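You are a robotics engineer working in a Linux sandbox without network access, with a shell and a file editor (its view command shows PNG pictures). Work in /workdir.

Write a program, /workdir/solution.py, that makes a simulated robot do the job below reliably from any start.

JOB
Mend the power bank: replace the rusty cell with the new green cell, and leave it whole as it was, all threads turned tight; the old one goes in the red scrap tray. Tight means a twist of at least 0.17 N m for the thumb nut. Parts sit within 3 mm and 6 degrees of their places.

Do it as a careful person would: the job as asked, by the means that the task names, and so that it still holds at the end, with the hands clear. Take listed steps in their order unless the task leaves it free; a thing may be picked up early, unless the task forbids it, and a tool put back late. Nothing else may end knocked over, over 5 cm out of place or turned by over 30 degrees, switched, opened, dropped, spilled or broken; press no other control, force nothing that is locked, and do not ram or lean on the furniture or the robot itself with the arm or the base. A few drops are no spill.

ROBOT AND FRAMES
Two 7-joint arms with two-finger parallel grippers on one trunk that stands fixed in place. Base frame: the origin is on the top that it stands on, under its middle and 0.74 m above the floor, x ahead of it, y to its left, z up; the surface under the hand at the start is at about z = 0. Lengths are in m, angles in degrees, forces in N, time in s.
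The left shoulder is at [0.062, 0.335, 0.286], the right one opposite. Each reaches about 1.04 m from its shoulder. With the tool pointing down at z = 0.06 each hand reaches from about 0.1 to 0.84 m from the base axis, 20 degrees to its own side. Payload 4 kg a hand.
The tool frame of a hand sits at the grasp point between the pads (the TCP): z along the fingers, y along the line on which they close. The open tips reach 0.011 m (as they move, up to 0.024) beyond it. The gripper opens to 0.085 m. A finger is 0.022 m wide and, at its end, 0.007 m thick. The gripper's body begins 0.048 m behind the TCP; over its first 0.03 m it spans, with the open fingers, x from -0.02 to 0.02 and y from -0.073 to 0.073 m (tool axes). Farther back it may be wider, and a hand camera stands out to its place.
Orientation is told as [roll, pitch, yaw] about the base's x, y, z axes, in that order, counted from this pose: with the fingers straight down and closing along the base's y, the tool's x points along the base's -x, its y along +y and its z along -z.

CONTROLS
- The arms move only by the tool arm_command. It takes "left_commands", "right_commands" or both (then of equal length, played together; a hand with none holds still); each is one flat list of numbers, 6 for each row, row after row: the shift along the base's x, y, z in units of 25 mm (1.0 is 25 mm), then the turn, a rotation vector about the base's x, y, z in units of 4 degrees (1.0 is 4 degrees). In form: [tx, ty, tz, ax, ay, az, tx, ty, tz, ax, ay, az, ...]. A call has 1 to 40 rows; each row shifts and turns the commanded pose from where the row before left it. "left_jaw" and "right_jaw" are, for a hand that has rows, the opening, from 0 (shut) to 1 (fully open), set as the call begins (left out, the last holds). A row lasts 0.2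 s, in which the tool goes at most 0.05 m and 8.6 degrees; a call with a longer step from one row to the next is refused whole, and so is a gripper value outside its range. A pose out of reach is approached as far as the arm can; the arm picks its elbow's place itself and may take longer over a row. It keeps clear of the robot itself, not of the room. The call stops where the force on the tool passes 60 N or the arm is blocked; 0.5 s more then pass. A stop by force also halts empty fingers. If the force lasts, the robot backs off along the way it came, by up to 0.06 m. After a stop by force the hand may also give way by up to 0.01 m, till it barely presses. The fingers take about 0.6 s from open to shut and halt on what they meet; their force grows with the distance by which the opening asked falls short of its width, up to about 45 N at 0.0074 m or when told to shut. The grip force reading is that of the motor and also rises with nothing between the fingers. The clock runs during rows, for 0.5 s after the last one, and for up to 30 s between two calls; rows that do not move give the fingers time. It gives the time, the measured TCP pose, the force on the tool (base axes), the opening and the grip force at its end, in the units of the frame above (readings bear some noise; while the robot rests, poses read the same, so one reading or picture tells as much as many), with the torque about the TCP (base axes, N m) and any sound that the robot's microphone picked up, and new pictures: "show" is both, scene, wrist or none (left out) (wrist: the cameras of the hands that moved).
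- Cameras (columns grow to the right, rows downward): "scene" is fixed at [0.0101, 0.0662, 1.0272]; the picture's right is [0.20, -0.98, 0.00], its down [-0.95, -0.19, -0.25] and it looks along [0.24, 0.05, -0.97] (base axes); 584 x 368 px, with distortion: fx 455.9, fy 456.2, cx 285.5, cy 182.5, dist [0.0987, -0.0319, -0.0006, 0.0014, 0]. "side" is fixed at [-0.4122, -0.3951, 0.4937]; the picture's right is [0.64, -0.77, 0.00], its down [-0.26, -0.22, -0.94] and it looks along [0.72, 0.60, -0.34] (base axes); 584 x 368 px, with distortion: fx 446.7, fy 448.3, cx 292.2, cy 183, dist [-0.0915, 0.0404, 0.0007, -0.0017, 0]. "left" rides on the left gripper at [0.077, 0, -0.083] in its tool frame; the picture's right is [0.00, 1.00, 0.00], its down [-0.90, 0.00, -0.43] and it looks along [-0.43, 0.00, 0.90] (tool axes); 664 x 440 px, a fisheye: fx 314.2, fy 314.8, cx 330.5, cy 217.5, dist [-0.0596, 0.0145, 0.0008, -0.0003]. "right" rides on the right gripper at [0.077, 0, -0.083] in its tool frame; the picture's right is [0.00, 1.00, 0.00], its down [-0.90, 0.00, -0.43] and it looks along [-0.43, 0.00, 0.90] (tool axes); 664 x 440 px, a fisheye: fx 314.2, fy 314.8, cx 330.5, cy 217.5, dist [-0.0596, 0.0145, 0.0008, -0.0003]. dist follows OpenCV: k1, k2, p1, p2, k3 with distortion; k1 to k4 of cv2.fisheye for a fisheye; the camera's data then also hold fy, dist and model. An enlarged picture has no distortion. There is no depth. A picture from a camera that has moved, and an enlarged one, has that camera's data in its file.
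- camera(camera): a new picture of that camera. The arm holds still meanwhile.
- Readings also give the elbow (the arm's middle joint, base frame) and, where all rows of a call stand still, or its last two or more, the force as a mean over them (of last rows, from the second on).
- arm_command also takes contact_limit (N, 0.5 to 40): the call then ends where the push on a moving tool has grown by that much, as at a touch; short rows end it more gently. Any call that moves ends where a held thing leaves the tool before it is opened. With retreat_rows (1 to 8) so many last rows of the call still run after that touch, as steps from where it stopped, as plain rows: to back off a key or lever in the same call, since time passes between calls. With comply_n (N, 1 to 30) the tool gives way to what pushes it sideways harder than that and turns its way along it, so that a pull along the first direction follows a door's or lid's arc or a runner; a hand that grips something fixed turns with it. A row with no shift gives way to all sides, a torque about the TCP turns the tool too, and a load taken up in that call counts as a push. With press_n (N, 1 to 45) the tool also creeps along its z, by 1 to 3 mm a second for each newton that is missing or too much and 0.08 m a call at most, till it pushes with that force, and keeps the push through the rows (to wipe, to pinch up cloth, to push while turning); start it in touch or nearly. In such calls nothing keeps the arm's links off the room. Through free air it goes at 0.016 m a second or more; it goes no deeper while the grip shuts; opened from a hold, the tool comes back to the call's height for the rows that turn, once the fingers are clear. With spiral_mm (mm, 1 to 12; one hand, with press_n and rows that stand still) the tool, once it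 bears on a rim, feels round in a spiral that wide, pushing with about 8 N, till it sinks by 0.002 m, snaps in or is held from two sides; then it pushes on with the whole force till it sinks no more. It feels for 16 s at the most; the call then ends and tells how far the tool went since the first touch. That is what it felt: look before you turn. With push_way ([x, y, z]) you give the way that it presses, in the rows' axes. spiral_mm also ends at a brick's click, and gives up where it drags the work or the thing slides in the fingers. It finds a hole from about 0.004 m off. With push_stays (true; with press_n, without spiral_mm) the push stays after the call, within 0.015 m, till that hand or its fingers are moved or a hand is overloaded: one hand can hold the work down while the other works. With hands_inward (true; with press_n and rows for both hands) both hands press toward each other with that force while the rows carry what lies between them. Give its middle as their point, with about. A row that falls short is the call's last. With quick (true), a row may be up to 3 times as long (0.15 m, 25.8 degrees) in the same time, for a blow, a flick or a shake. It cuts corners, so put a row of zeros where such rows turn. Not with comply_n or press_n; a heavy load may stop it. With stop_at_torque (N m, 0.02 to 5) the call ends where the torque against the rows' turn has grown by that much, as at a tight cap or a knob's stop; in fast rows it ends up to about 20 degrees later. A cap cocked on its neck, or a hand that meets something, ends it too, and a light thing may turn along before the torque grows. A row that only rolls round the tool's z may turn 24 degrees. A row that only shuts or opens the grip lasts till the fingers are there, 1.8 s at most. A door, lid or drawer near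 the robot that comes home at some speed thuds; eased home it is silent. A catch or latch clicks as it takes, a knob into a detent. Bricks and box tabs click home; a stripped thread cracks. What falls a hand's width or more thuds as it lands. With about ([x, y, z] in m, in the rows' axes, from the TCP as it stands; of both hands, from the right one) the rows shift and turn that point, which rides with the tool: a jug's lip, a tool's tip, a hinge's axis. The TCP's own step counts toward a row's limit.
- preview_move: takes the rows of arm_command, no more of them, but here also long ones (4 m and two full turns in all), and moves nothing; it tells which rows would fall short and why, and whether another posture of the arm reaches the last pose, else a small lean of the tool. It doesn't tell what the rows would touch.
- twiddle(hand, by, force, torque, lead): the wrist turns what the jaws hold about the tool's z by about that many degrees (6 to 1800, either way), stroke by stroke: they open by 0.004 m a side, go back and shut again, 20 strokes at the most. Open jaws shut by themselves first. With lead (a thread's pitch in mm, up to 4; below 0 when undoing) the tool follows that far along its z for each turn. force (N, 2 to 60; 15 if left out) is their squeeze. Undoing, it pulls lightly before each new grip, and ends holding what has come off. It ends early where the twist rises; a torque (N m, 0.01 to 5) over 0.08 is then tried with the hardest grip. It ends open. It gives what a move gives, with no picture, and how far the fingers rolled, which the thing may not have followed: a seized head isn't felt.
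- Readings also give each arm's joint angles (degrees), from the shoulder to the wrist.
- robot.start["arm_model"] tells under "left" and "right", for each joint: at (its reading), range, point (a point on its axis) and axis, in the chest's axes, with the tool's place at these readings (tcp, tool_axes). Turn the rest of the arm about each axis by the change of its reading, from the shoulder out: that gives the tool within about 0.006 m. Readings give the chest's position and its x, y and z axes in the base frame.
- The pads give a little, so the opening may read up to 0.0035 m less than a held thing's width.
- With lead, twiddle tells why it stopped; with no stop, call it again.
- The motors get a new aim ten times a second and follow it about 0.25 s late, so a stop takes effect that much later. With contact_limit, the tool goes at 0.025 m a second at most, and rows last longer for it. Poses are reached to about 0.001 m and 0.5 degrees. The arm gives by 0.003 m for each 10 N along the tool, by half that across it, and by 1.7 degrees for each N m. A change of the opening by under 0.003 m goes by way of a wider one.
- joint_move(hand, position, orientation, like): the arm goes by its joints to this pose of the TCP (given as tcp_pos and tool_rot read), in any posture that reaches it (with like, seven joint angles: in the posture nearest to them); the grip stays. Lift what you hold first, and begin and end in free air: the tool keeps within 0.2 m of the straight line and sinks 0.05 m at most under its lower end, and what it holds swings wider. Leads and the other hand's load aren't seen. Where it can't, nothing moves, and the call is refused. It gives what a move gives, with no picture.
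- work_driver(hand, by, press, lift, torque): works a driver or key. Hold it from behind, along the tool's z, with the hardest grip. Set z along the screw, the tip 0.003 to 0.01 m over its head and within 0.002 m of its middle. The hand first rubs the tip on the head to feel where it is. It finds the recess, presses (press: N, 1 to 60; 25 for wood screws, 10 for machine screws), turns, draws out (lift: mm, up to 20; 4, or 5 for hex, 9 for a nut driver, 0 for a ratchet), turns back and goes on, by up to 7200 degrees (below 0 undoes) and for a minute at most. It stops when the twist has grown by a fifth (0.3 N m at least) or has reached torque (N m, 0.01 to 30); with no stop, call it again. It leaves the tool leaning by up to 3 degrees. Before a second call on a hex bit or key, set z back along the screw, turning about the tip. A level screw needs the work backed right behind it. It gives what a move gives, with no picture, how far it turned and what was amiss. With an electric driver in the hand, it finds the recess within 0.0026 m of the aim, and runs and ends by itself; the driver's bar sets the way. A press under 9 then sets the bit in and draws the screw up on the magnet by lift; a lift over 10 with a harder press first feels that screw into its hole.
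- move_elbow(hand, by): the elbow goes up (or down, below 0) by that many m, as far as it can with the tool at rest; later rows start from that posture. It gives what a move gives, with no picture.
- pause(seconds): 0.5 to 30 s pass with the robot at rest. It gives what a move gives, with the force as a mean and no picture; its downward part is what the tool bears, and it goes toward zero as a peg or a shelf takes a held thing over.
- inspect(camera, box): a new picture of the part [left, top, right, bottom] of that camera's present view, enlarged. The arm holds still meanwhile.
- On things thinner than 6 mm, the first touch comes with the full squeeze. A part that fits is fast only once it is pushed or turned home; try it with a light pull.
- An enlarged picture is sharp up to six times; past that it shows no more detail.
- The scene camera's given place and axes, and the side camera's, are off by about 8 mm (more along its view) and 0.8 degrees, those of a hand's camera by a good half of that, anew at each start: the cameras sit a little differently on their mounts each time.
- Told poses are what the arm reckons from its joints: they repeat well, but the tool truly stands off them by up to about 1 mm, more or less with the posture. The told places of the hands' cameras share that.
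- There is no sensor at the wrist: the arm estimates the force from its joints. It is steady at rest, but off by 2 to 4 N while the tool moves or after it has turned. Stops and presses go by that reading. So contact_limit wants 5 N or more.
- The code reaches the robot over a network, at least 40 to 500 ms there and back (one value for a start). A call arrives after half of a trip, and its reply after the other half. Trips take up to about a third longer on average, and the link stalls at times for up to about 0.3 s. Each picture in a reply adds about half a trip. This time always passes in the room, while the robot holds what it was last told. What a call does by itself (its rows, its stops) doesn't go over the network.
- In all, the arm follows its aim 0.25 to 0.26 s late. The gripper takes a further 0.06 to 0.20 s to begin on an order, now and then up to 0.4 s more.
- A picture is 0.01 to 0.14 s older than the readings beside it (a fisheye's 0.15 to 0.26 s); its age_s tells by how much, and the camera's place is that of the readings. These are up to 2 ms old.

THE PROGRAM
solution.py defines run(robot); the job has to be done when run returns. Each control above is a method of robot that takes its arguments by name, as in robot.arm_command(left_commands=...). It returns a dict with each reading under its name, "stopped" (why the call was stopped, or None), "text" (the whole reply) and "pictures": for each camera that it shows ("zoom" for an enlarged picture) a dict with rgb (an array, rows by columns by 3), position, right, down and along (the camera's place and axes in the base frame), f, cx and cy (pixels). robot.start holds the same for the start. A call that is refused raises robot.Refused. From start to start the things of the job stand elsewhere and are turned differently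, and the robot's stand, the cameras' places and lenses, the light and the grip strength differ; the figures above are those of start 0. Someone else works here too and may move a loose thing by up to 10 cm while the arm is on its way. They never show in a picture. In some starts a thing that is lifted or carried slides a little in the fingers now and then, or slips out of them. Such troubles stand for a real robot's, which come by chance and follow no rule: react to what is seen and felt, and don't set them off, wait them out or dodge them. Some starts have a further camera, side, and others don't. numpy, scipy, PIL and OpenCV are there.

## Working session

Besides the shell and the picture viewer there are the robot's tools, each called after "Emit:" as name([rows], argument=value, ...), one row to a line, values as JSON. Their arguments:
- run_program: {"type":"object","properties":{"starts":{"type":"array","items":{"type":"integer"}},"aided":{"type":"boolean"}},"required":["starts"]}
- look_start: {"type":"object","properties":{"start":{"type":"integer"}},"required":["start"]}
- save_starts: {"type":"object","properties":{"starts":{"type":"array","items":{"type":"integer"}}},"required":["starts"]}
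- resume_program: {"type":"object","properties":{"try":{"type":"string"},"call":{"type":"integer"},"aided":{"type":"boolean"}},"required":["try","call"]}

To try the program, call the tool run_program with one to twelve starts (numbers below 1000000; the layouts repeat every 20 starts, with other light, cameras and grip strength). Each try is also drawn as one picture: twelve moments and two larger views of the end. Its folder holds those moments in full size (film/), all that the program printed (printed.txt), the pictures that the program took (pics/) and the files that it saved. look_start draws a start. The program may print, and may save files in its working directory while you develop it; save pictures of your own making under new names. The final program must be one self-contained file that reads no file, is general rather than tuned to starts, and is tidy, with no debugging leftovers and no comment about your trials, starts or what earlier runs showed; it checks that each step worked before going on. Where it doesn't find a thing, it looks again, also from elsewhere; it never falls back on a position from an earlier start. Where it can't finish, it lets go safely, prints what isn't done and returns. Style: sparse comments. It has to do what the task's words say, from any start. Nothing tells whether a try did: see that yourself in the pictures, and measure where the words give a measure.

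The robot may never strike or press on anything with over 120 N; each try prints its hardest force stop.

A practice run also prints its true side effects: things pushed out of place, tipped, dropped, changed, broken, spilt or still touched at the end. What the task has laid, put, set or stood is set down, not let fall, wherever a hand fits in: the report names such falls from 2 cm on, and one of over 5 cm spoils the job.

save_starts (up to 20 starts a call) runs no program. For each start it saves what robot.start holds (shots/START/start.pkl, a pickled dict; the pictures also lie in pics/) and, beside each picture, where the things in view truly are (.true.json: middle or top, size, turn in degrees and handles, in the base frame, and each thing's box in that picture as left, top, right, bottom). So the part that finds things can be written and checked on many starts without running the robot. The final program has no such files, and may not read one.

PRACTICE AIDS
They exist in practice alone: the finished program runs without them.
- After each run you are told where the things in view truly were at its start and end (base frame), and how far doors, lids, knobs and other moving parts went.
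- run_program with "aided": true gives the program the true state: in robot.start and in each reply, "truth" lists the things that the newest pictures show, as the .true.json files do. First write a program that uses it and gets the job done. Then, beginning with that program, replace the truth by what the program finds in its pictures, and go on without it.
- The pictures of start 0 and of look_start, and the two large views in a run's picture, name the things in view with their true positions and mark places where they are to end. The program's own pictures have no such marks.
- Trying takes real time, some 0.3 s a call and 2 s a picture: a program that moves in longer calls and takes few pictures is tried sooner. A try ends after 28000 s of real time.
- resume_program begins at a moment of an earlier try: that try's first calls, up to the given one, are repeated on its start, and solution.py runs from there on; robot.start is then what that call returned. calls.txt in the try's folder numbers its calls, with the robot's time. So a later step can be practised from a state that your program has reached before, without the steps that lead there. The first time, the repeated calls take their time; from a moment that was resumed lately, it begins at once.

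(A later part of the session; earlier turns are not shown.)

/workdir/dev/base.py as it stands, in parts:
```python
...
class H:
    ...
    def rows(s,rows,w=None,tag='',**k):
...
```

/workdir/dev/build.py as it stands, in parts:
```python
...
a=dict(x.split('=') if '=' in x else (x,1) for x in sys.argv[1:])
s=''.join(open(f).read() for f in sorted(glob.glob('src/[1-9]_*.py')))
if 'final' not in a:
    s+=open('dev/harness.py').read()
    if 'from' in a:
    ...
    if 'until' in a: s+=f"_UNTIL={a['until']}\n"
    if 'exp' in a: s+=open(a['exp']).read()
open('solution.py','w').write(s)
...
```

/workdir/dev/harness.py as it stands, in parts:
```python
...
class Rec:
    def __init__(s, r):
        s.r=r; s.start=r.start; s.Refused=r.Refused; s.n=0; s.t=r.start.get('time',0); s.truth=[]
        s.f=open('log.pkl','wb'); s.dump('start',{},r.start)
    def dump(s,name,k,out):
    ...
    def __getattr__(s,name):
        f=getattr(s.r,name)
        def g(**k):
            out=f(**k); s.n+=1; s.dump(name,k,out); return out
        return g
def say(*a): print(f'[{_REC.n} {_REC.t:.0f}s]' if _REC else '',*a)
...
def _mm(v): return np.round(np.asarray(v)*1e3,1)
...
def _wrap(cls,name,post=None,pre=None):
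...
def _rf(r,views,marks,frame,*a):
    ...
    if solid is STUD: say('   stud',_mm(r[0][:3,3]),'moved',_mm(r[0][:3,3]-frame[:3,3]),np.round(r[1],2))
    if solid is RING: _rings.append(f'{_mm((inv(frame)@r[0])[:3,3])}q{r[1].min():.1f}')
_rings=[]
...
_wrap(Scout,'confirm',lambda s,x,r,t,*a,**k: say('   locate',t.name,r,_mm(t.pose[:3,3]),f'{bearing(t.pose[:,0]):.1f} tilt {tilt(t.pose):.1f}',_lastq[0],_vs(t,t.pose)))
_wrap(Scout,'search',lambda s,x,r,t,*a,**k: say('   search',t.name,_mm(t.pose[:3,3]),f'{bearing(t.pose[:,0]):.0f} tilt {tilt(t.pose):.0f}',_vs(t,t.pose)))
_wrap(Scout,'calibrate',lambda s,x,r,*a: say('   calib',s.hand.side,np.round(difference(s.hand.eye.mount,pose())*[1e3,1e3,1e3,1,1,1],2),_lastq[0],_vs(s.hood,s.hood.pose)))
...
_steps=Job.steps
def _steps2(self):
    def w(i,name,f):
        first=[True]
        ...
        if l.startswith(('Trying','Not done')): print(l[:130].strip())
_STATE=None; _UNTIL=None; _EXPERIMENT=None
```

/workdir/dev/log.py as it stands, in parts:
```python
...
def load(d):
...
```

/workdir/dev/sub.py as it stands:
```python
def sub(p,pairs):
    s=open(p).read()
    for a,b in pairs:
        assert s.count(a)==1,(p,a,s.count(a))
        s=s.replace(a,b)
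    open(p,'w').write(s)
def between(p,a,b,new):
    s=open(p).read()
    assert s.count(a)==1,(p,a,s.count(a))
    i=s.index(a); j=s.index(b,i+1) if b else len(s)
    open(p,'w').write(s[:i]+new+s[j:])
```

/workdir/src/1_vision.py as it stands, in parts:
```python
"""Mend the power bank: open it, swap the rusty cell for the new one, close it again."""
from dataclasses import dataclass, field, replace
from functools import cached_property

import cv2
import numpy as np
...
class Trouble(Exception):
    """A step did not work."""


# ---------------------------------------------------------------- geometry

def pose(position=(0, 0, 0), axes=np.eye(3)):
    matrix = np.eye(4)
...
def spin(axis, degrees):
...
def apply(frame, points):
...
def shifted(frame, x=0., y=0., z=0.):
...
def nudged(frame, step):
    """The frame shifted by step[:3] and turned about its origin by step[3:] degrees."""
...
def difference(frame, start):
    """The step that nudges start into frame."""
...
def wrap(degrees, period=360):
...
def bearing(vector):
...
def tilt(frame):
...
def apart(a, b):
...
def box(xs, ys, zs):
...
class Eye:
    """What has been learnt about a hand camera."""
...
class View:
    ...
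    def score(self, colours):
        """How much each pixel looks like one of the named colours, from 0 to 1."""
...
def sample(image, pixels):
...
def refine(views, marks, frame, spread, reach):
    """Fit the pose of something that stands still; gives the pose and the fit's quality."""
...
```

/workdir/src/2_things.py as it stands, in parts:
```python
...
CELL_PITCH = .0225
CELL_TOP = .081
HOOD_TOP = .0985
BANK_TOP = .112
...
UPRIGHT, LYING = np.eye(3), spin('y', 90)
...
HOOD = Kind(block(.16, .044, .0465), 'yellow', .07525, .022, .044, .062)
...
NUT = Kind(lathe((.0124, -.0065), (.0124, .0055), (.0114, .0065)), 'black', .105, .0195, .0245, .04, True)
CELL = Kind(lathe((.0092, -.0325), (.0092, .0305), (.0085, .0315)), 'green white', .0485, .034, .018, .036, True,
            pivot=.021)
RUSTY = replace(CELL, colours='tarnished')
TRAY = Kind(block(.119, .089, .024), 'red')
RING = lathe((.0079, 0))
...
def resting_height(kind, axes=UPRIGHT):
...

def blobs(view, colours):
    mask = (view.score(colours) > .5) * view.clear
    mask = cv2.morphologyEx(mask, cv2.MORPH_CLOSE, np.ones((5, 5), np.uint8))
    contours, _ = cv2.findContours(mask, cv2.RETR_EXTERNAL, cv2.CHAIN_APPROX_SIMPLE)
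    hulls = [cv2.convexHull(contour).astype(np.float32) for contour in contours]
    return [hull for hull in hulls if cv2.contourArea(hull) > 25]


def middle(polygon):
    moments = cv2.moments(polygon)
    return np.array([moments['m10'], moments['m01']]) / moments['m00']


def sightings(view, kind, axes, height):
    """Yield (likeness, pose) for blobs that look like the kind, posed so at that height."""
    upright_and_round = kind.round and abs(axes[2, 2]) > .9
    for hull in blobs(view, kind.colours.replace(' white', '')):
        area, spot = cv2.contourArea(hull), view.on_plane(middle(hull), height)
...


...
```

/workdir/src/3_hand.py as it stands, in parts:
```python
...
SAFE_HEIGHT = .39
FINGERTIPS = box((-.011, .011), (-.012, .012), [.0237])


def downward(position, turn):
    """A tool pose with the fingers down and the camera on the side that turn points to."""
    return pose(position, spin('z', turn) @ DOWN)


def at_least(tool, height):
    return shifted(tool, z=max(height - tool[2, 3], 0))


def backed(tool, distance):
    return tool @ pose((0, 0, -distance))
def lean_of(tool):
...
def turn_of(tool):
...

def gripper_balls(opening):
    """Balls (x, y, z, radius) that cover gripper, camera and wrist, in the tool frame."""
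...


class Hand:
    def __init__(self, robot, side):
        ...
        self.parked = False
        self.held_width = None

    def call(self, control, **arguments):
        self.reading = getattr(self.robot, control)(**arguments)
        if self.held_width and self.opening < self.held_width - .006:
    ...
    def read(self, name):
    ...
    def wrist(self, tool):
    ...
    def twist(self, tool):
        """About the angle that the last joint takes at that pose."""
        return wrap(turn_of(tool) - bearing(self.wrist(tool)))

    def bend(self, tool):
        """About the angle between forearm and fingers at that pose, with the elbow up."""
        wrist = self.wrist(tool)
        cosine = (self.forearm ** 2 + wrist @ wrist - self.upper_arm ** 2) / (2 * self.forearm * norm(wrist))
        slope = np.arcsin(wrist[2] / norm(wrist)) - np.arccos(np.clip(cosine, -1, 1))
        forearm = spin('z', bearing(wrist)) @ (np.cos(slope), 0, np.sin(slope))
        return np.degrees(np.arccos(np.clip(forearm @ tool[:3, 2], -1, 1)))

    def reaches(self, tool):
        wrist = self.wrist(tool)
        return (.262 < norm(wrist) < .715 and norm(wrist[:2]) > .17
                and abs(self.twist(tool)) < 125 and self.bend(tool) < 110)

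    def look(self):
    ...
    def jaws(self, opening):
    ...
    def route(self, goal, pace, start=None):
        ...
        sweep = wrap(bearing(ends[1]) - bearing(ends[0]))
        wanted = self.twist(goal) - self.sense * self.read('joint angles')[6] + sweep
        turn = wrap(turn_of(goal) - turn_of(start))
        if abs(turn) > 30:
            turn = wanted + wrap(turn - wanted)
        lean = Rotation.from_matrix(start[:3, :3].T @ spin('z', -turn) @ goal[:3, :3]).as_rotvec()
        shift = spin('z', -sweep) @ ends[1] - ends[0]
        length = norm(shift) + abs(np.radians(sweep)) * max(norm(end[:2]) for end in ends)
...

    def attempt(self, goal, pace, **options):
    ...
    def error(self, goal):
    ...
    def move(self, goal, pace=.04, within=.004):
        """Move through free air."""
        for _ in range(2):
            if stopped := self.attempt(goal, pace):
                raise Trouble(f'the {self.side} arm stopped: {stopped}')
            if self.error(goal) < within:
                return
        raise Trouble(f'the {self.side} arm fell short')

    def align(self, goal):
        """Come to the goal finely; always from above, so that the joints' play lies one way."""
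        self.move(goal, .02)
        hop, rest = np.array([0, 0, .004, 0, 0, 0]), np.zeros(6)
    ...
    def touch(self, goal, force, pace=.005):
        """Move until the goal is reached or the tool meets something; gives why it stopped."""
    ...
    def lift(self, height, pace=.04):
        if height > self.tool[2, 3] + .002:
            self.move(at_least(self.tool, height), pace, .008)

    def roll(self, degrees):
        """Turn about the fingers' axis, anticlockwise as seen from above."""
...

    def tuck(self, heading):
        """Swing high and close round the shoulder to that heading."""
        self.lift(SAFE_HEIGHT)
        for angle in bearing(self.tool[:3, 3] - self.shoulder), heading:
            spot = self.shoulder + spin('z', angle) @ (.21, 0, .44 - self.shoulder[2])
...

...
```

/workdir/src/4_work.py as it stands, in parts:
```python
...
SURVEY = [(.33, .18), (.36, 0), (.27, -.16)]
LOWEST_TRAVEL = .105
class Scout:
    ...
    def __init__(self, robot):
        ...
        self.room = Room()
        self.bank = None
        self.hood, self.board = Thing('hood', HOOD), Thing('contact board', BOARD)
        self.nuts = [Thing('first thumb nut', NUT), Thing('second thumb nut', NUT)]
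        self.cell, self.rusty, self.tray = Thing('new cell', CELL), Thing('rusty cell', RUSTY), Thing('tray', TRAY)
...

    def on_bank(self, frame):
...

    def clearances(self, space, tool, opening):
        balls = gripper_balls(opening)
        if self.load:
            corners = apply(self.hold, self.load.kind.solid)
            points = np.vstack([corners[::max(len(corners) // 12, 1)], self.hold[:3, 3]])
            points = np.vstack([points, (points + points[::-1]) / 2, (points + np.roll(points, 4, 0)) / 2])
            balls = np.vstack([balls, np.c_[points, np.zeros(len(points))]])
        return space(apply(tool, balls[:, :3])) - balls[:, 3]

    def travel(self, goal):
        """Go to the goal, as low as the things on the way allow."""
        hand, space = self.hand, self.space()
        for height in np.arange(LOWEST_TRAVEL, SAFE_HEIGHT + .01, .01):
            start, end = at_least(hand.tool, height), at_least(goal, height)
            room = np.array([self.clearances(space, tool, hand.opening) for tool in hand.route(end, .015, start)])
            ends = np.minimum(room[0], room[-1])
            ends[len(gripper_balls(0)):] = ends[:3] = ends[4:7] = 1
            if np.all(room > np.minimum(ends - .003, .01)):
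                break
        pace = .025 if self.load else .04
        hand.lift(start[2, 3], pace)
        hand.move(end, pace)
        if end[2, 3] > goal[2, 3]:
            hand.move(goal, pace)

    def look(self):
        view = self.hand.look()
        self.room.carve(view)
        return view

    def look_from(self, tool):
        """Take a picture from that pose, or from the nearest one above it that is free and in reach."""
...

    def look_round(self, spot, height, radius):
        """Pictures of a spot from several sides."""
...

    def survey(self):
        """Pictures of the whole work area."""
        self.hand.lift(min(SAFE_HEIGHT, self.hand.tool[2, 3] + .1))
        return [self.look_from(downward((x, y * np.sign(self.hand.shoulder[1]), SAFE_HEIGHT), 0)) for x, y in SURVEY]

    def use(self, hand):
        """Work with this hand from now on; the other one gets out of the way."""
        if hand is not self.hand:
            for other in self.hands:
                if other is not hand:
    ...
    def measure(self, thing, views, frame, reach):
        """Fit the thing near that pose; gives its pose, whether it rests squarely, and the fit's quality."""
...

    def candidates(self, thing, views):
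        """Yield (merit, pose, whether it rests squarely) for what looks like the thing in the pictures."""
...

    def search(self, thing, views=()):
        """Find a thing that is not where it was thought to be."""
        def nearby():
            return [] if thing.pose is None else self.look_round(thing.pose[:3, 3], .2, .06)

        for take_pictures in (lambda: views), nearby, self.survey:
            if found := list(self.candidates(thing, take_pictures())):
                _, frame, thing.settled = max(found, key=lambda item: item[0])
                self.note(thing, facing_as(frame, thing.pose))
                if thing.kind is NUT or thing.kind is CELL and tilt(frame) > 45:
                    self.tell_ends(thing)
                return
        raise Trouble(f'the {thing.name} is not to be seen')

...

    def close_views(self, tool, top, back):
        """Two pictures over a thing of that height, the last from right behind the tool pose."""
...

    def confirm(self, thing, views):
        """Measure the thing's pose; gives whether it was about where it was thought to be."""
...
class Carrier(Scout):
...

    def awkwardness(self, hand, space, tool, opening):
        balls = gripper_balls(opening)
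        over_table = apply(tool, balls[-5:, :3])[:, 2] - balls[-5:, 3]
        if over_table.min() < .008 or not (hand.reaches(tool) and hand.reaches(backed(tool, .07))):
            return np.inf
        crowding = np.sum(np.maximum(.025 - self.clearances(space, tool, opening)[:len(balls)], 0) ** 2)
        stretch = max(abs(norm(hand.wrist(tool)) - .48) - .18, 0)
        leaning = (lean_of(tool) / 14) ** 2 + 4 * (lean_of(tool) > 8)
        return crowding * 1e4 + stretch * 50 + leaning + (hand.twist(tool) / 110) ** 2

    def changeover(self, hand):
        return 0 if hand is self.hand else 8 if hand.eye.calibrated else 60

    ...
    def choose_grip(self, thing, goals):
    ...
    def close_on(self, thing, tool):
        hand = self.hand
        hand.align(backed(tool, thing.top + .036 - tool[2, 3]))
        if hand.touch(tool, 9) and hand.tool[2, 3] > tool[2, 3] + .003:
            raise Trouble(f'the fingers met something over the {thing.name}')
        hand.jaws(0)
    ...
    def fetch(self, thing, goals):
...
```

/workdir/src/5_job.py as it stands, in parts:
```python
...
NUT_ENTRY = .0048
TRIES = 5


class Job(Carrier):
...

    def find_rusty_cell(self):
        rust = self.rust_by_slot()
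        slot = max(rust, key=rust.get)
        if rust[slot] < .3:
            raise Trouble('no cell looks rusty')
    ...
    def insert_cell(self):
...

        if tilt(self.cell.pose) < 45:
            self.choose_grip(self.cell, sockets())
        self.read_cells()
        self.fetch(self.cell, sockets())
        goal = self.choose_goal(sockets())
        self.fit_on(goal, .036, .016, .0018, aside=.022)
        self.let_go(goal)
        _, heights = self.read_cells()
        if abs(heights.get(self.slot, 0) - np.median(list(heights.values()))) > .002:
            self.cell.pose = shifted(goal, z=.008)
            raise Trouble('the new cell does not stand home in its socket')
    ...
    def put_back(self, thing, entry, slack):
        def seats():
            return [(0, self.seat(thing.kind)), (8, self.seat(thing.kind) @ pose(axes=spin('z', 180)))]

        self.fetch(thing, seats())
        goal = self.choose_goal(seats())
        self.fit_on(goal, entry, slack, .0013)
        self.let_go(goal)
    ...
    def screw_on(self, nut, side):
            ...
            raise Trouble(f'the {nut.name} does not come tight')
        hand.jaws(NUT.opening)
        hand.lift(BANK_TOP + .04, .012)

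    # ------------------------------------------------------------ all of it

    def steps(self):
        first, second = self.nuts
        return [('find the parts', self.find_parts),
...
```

```bash
cd /workdir && cp -r src dev/src_021 && cat > /tmp/e.py <<'E'
import sys; sys.path.insert(0,'dev')
from sub import sub,between
sub('src/1_vision.py',[
('''from dataclasses import dataclass, field, replace
''','''from contextlib import suppress
from dataclasses import dataclass, field, replace
'''),
('''    """A step did not work."""
''','''    """A step did not work."""


class Shortfall(Trouble):
    """An arm did not get as far as it was told to."""
'''),
])
between('src/2_things.py','def blobs(view','def middle(','''def blobs(view, colours):
    """Hulls of the patches of the first colour, alone and with the other colours that adjoin them."""
    main = colours.split()[0]
    for names in {main, colours}:
        mask = (view.score(names) > .5) * view.clear
        mask = cv2.morphologyEx(mask, cv2.MORPH_CLOSE, np.ones((5, 5), np.uint8))
        for contour in cv2.findContours(mask, cv2.RETR_EXTERNAL, cv2.CHAIN_APPROX_NONE)[0]:
            hull = cv2.convexHull(contour).astype(np.float32)
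            if cv2.contourArea(hull) > 25 and sample(view.score(main), contour[:, 0]).mean() > .15:
                yield hull


''')
sub('src/2_things.py',[("blobs(view, kind.colours.replace(' white', ''))","blobs(view, kind.colours)")])

between('src/3_hand.py','def gripper_balls','class Hand','''def finger_balls(opening):
    half = opening / 2
    finger = np.array([(0, half + .003, .013, .011), (0, half + .006, -.006, .014), (0, half + .014, -.028, .018)])
    return np.vstack([finger, finger * (1, -1, 1, 1)])


''')
sub('src/3_hand.py',[
('''FINGERTIPS = box((-.011, .011), (-.012, .012), [.0237])
''','''FINGERTIPS = box((-.011, .011), (-.012, .012), [.0237])

# Balls (x, y, z, radius) that cover knuckles, wrist and cameras, in the tool frame.
BODY_BALLS = np.array([(0, .046, -.06, .025), (0, -.046, -.06, .025),
                       (0, 0, -.09, .04), (0, 0, -.14, .045), (0, 0, -.2, .05), (0, 0, -.26, .05),
                       (.075, 0, -.095, .032), (.06, .028, -.152, .022), (.06, -.028, -.152, .022)])
'''),
('''def at_least(tool, height):
    return shifted(tool, z=max(height - tool[2, 3], 0))


''',''),
('''        self.held_width = None

    def call''','''        self.held_width = None
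        self.mishaps = []

    def call'''),
('''        """About the angle that the last joint takes at that pose."""
        return wrap(turn_of(tool) - bearing(self.wrist(tool)))
''','''        """About the angle that the last joint takes at that pose."""
        return wrap(turn_of(tool) - bearing(self.wrist(tool)))

    @property
    def winding(self):
        """The present twist, counted on past a half turn."""
        joint = self.sense * self.read('joint angles')[6]
        return joint + wrap(self.twist(self.tool) - joint)
'''),
('''        return (.262 < norm(wrist) < .715 and norm(wrist[:2]) > .17
                and abs(self.twist(tool)) < 125 and self.bend(tool) < 110)
''','''        return .262 < norm(wrist) < .715 and norm(wrist[:2]) > .17 and self.bend(tool) < 110

    def raised(self, tool, height):
        """The pose at that height at least, drawn toward the shoulder where the arm's reach asks for it."""
        if height <= tool[2, 3]:
            return tool
        outward = spin('z', bearing(self.wrist(tool)))[:, 0]
        options = [shifted(tool, *-outward[:2] * inward, height - tool[2, 3]) for inward in np.arange(0, .25, .005)]
        return next((tool for tool in options if norm(self.wrist(tool)) < .722 and self.bend(tool) < 112), options[0])

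    def mishaps_near(self, tool):
        return sum(apart(tool, bad) < .08 and norm(difference(tool, bad)[3:]) < 20 for bad in self.mishaps)
'''),
('''        wanted = self.twist(goal) - self.sense * self.read('joint angles')[6] + sweep
        turn = wrap(turn_of(goal) - turn_of(start))
        if abs(turn) > 30:
            turn = wanted + wrap(turn - wanted)
''','''        turn = wrap(turn_of(goal) - turn_of(start))
        winding = self.winding + turn - sweep
        if abs(winding) > max(185, abs(self.winding) + 15):
            turn -= 360 * np.sign(winding)
'''),
('''            if stopped := self.attempt(goal, pace):
                raise Trouble(f'the {self.side} arm stopped: {stopped}')
            if self.error(goal) < within:
                return
        raise Trouble(f'the {self.side} arm fell short')
''','''            if stopped := self.attempt(goal, pace):
                break
            if self.error(goal) < within:
                return
        self.mishaps.append(goal)
        if stopped:
            raise Trouble(f'the {self.side} arm stopped: {stopped}')
        raise Shortfall(f'the {self.side} arm fell short')
'''),
("self.move(at_least(self.tool, height), pace, .008)","self.move(self.raised(self.tool, height), pace, .008)"),
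('''    def tuck(self, heading):
        """Swing high and close round the shoulder to that heading."""
        self.lift(SAFE_HEIGHT)
''','''    def unwind(self):
        if abs(self.winding) > 200:
            self.lift(BANK_TOP + .035, .015)
            self.roll(-self.winding)

    def tuck(self, heading):
        """Swing high and close round the shoulder to that heading."""
        self.unwind()
        with suppress(Shortfall):
            self.lift(SAFE_HEIGHT)
'''),
])

between('src/4_work.py','    def clearances(','    def look(self)','''    def clearances(self, space, tool, opening):
        """The room round the hand's body, its fingers and its load, in that order."""
        balls = np.vstack([BODY_BALLS, finger_balls(opening)])
        if self.load:
            corners = apply(self.hold, self.load.kind.solid)
            points = np.vstack([corners[::max(len(corners) // 12, 1)], self.hold[:3, 3]])
            points = np.vstack([points, (points + points[::-1]) / 2, (points + np.roll(points, 4, 0)) / 2])
            balls = np.vstack([balls, np.c_[points, np.zeros(len(points))]])
        return space(apply(tool, balls[:, :3])) - balls[:, 3]

    def travel(self, goal):
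        """Go to the goal, as low as the things on the way allow."""
        hand, space, crowding = self.hand, self.space(), {}
        hand.unwind()
        for height in np.arange(LOWEST_TRAVEL, SAFE_HEIGHT + .01, .01):
            route = hand.route(hand.raised(goal, height), .015, hand.raised(hand.tool, height))
            room = np.array([self.clearances(space, tool, hand.opening) for tool in route])
            wanted = np.minimum(np.minimum(room[0], room[-1]) - .003, .01)
            wanted[len(BODY_BALLS):] = .01
            crowding[height] = np.maximum(wanted - room, 0).sum()
            if not crowding[height]:
                break
        height, pace = min(crowding, key=crowding.get), .025 if self.load else .04
        hand.lift(height, pace)
        hand.move(hand.raised(goal, height), pace)
        if height > goal[2, 3]:
            hand.move(goal, pace)

''')
between('src/4_work.py','    def look_from(','    def look_round(','''    def ease(self, space, tool):
        """How well a pose suits the hand for a picture; all that are free and in reach count the same."""
        room = self.clearances(space, tool, self.hand.opening).min()
        return min(room, .01) - .02 * self.hand.mishaps_near(tool) - (not self.hand.reaches(tool))

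    def look_from(self, tool):
        """Take a picture from that pose, or from the nearest one above it that is free and in reach."""
        space = self.space()
        options = [self.hand.raised(tool, height) for height in np.arange(tool[2, 3], SAFE_HEIGHT + .015, .02)]
        with suppress(Shortfall):
            self.travel(max(options or [tool], key=lambda tool: self.ease(space, tool) - tool[2, 3] / 4))
        return self.look()

    def look_down_on(self, spot, height, twists):
        """A picture from right over a spot, with the first of the wrist's twists that is in reach, or none."""
        for twist in twists:
            tool = downward((*spot[:2], height), bearing(spot - self.hand.shoulder) + twist) @ pose((-.077, 0, 0))
            if any(self.hand.reaches(self.hand.raised(tool, level)) for level in (height, .3)):
                if abs(self.hand.twist(tool)) < 125:
                    return [self.look_from(tool)]
        return []

''')
between('src/4_work.py','    def survey(','    def use(','''    def survey(self):
        """Pictures of the whole work area, each time from other places."""
        self.hand.lift(min(SAFE_HEIGHT, self.hand.tool[2, 3] + .1))
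        aside = spin('z', 137 * self.surveys) @ (.06 * (self.surveys > 0), 0, 0)
        self.surveys += 1
        side = np.sign(self.hand.shoulder[1])
        return [self.look_from(downward(aside + (x, y * side, SAFE_HEIGHT), 0)) for x, y in SURVEY]

''')
between('src/4_work.py','    def candidates(','    def search(','''    def resting_places(self, thing):
        """Yield the thing's axes and height for each way in which it may have come to rest."""
        kind, levels = thing.kind, [0]
        if thing.pose is not None and apart(thing.pose, self.bank) < .15 and kind not in (CELL, RUSTY, TRAY):
            top = CASE_TOP if kind is HOOD else HOOD_TOP if self.on_bank(self.hood.pose) else CELL_TOP
            levels += [top] if kind is NUT else [top, top + .013, top + .026]
        for level in levels:
            for axes in (UPRIGHT, LYING) if kind.round else (UPRIGHT,):
                yield axes, level + resting_height(kind, axes)

    def candidates(self, thing, views):
        """Yield (merit, pose, whether it rests squarely) for what looks like the thing in the pictures."""
        others = [other.pose[:3, 3] for other in self.things
                  if other.kind is thing.kind and other is not thing and other.pose is not None]
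        for view, (axes, height) in product(views, self.resting_places(thing)):
            for likeness, frame in sightings(view, thing.kind, axes, height):
                if height > .04 and not self.on_bank(frame):
                    continue
                frame, square, quality = self.measure(thing, views, frame, .01)
                quality = np.sort(quality)[-2:].mean()
                if quality > .5 and all(norm(frame[:3, 3] - other) > .01 for other in others):
                    far = 0 if thing.pose is None else apart(frame, thing.pose)
                    yield likeness + 2 * quality - 2 * far, frame, square and height < .04

''')
between('src/4_work.py','    def close_views(','    def confirm(','''    def close_views(self, tool, top, aside):
        """Two pictures over a thing of that height, the last from right behind the tool pose."""
        hover, space = backed(tool, max(top + .06, LOWEST_TRAVEL) - tool[2, 3]), self.space()
        options = [hover @ pose(spin('z', turn) @ (-aside, 0, 0)) for turn in (0, 45, -45, 90, -90)]
        first = max(options, key=lambda tool: min(self.ease(space, tool), 0))
        return [self.look_from(first), self.look_from(hover)]

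''')
between('src/4_work.py','    def awkwardness(','    def changeover(','''    def awkwardness(self, hand, space, tool, opening):
        over_table = apply(tool, BODY_BALLS[:, :3])[:, 2] - BODY_BALLS[:, 3]
        if over_table.min() < .008 or not (hand.reaches(tool) and hand.reaches(backed(tool, .07))):
            return np.inf
        body, fingers, _ = np.split(self.clearances(space, tool, opening), np.cumsum([len(BODY_BALLS), 6]))
        crowding = 1e4 * np.sum(np.maximum(.025 - np.r_[body, fingers], 0) ** 2) + 2000 * np.maximum(-body, 0).sum()
        stretch = 50 * max(abs(norm(hand.wrist(tool)) - .48) - .18, 0)
        leaning = (lean_of(tool) / 14) ** 2 + 4 * (lean_of(tool) > 8)
        twisting = (hand.twist(tool) / 110) ** 2 + max(abs(hand.twist(tool)) - 125, 0) / 2
        return crowding + stretch + leaning + twisting + 30 * hand.mishaps_near(tool)

''')
sub('src/4_work.py',[
("        self.bank = None\n","        self.bank = None\n        self.surveys = 0\n"),
('''        hand.align(backed(tool, thing.top + .036 - tool[2, 3]))
        if hand.touch(tool, 9) and hand.tool[2, 3] > tool[2, 3] + .003:
''','''        hover = backed(tool, thing.top + .036 - tool[2, 3])
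        if norm(np.cross(hand.tool[:3, 3] - tool[:3, 3], tool[:3, 2])) > .015:
            self.travel(backed(hover, .01))
        hand.align(hover)
        if hand.touch(tool, 9) and hand.tool[2, 3] > tool[2, 3] + .003:
            hand.mishaps.append(tool)
'''),
])
sub('src/1_vision.py',[("from functools import cached_property\n","from functools import cached_property\nfrom itertools import product\n")])
sub('src/2_things.py',[("CELL_TOP = .081\n","CASE_TOP = .052\nCELL_TOP = .081\n")])
sub('src/5_job.py',[
('''        def seats():
            return [(0, self.seat(thing.kind)), (8, self.seat(thing.kind) @ pose(axes=spin('z', 180)))]

        self.fetch(thing, seats())
        goal = self.choose_goal(seats())
''','''        goal = self.seat(thing.kind)
        self.fetch(thing, [(0, goal)])
'''),
])
E
python3 /tmp/e.py && grep -n "gripper_balls\|at_least" src/*.py; python3 dev/build.py
```

```text
1522 lines
```

```bash
cd /workdir && cat > /tmp/e.py <<'E'
import sys; sys.path.insert(0,'dev')
from sub import sub,between
sub('src/3_hand.py',[
('''    def reaches(self, tool):
        wrist = self.wrist(tool)
        return .262 < norm(wrist) < .715 and norm(wrist[:2]) > .17 and self.bend(tool) < 110
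''','''    def spans(self, tool):
        return norm(self.wrist(tool)) < .715 and self.bend(tool) < 110

    def reaches(self, tool):
        wrist = self.wrist(tool)
        return norm(wrist) > .262 and norm(wrist[:2]) > .17 and self.spans(tool)
'''),
('''        options = [shifted(tool, *-outward[:2] * inward, height - tool[2, 3]) for inward in np.arange(0, .25, .005)]
        return next((tool for tool in options if norm(self.wrist(tool)) < .722 and self.bend(tool) < 112), options[0])
''','''        tool = shifted(tool, z=height - tool[2, 3])
        return next(filter(self.spans, (shifted(tool, *-outward * inward) for inward in np.arange(0, .25, .005))), tool)
'''),
])
sub('src/4_work.py',[("if other.kind is thing.kind and other is not thing and other.pose is not None]","if other.kind.round and thing.kind.round and other is not thing and other.pose is not None]")])
sub('src/5_job.py',[
('''    def find_rusty_cell(self):''','''    def search(self, thing, views=()):
        """A cell that was lost over the socket may have dropped into it."""
        if thing.kind in (CELL, RUSTY) and self.slot is not None and apart(thing.pose, self.socket) < .04:
            if self.rust_by_slot()[self.slot] > RUSTY_SHARE if thing is self.rusty else self.socket_filled():
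                thing.pose, thing.settled = self.socket, True
                return
        super().search(thing, views)

    def socket_filled(self):
        _, heights = self.read_cells()
        return abs(heights.get(self.slot, 0) - np.median(list(heights.values()))) < .002

    def find_rusty_cell(self):'''),
("if rust[slot] < .3:","if rust[slot] < RUSTY_SHARE:"),
("TRIES = 5\n","RUSTY_SHARE = .3\nTRIES = 6\n"),
('''        if tilt(self.cell.pose) < 45:
            self.choose_grip(self.cell, sockets())
        self.read_cells()
''','''        if tilt(self.cell.pose) < 45:
            self.choose_grip(self.cell, sockets())
        if self.socket_filled() and apart(self.cell.pose, self.socket) < .005:
            return
'''),
('''        _, heights = self.read_cells()
        if abs(heights.get(self.slot, 0) - np.median(list(heights.values()))) > .002:
            self.cell.pose''','''        if not self.socket_filled():
            self.cell.pose'''),
('''        hand.jaws(NUT.opening)
        hand.lift(BANK_TOP + .04, .012)
''','''        hand.jaws(NUT.opening)
        hand.lift(BANK_TOP + .04, .012)
        views = self.close_views(self.over_stud(nut.pose, 0), BANK_TOP, .055)
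        nut.pose, quality = refine(views, NUT.marks, nut.pose, (.002, .002, .004, 0, 0, 0), .006)
        if quality.min() < .3 or nut.pose[2, 3] > NUT.seat + .0025:
            raise Trouble(f'the {nut.name} does not sit down on the hood')
'''),
])
sub('dev/harness.py',[
('''        def g(**k):
            out=f(**k); s.n+=1; s.dump(name,k,out); return out
        return g''','''        def g0(**k):
            out=f(**k); s.n+=1; s.dump(name,k,out); return out
        def g(**k):
            job=_JOB[0]
            if _HAZARD and name=='arm_command' and job and job.load and job.hand.held_width and 'press_n' not in k:
                h=job.hand.side; rows=k[h+'_commands']; n=len(rows)//6
                if np.any(rows) and s.slips<_MAXSLIPS:
                    if s.left is None: s.left=s.rng.exponential(_HAZARD)
                    if s.left<n*.2:
                        i=max(int(s.left/.2),1); s.left=None; s.slips+=1
                        g0(**{**k,h+'_commands':rows[:6*i]})
                        o=g0(**{h+'_commands':[0]*6,h+'_jaw':(job.load.kind.width+.008)/.085})
                        say('** SLIP',job.load.name,'at',_mm(o[h+'_tcp_pos']))
                        o=g0(**{h+'_commands':[0]*12,h+'_jaw':0.})
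                        o['stopped']='the held thing left the tool'
                        return o
                    s.left-=n*.2
            return g0(**k)
        return g'''),
("s.truth=[]\n","s.truth=[]; s.left=None; s.slips=0; s.rng=np.random.default_rng(int(abs(sum(r.start['right_tcp_pos'])+sum(r.start['left_tcp_pos']))*1e4)+_SEED)\n"),
("def _steps2(self):\n","_JOB=[None]\ndef _steps2(self):\n    _JOB[0]=self\n"),
("_STATE=None; _UNTIL=None;","_HAZARD=0; _MAXSLIPS=4; _SEED=0; _STATE=None; _UNTIL=None;"),
("    if solid is RING:","    if solid is NUT.solid and a[0][2]==.004: say('   nut sits',_mm(r[0][:3,3]),np.round(r[1],2))\n    if solid is RING:"),
("_wrap(Scout,'search',","_wrap(Job,'search',"),
])
sub('dev/build.py',[("    if 'exp' in a:","    if 'hazard' in a: s+=f\"_HAZARD={a['hazard']}; _SEED={a.get('seed',0)}; _MAXSLIPS={a.get('slips',4)}\\n\"\n    if 'exp' in a:")])
E
python3 /tmp/e.py && python3 dev/build.py && cat > /tmp/t.py <<'E'
exec(open('dev/vt.py').read())
eye=Eye(); V=views('runs/021_start4',eye)
eye.mount=nudged(pose(),np.array([4.13e-3,5.96e-3,-2.86e-3,.06,-.21,.37]))
for n in 6,8,10:
    v=V[n]
    for l,f in sightings(v,CELL,UPRIGHT,.0325):
        f2,q=refine([V[6],V[8],V[10]],CELL.marks,f,(.01,.01,.0007,0,0,0),.01); print(n,'  s',round(l,2),np.round(f2[:3,3],4),np.round(q,2))
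E
python3 /tmp/t.py
```

```text
1561 lines
6   s 1.19 [ 0.3939 -0.0106  0.0323] [0.79 0.67 0.92]
10   s 1.27 [ 0.3939 -0.0106  0.0324] [0.79 0.67 0.92]
```

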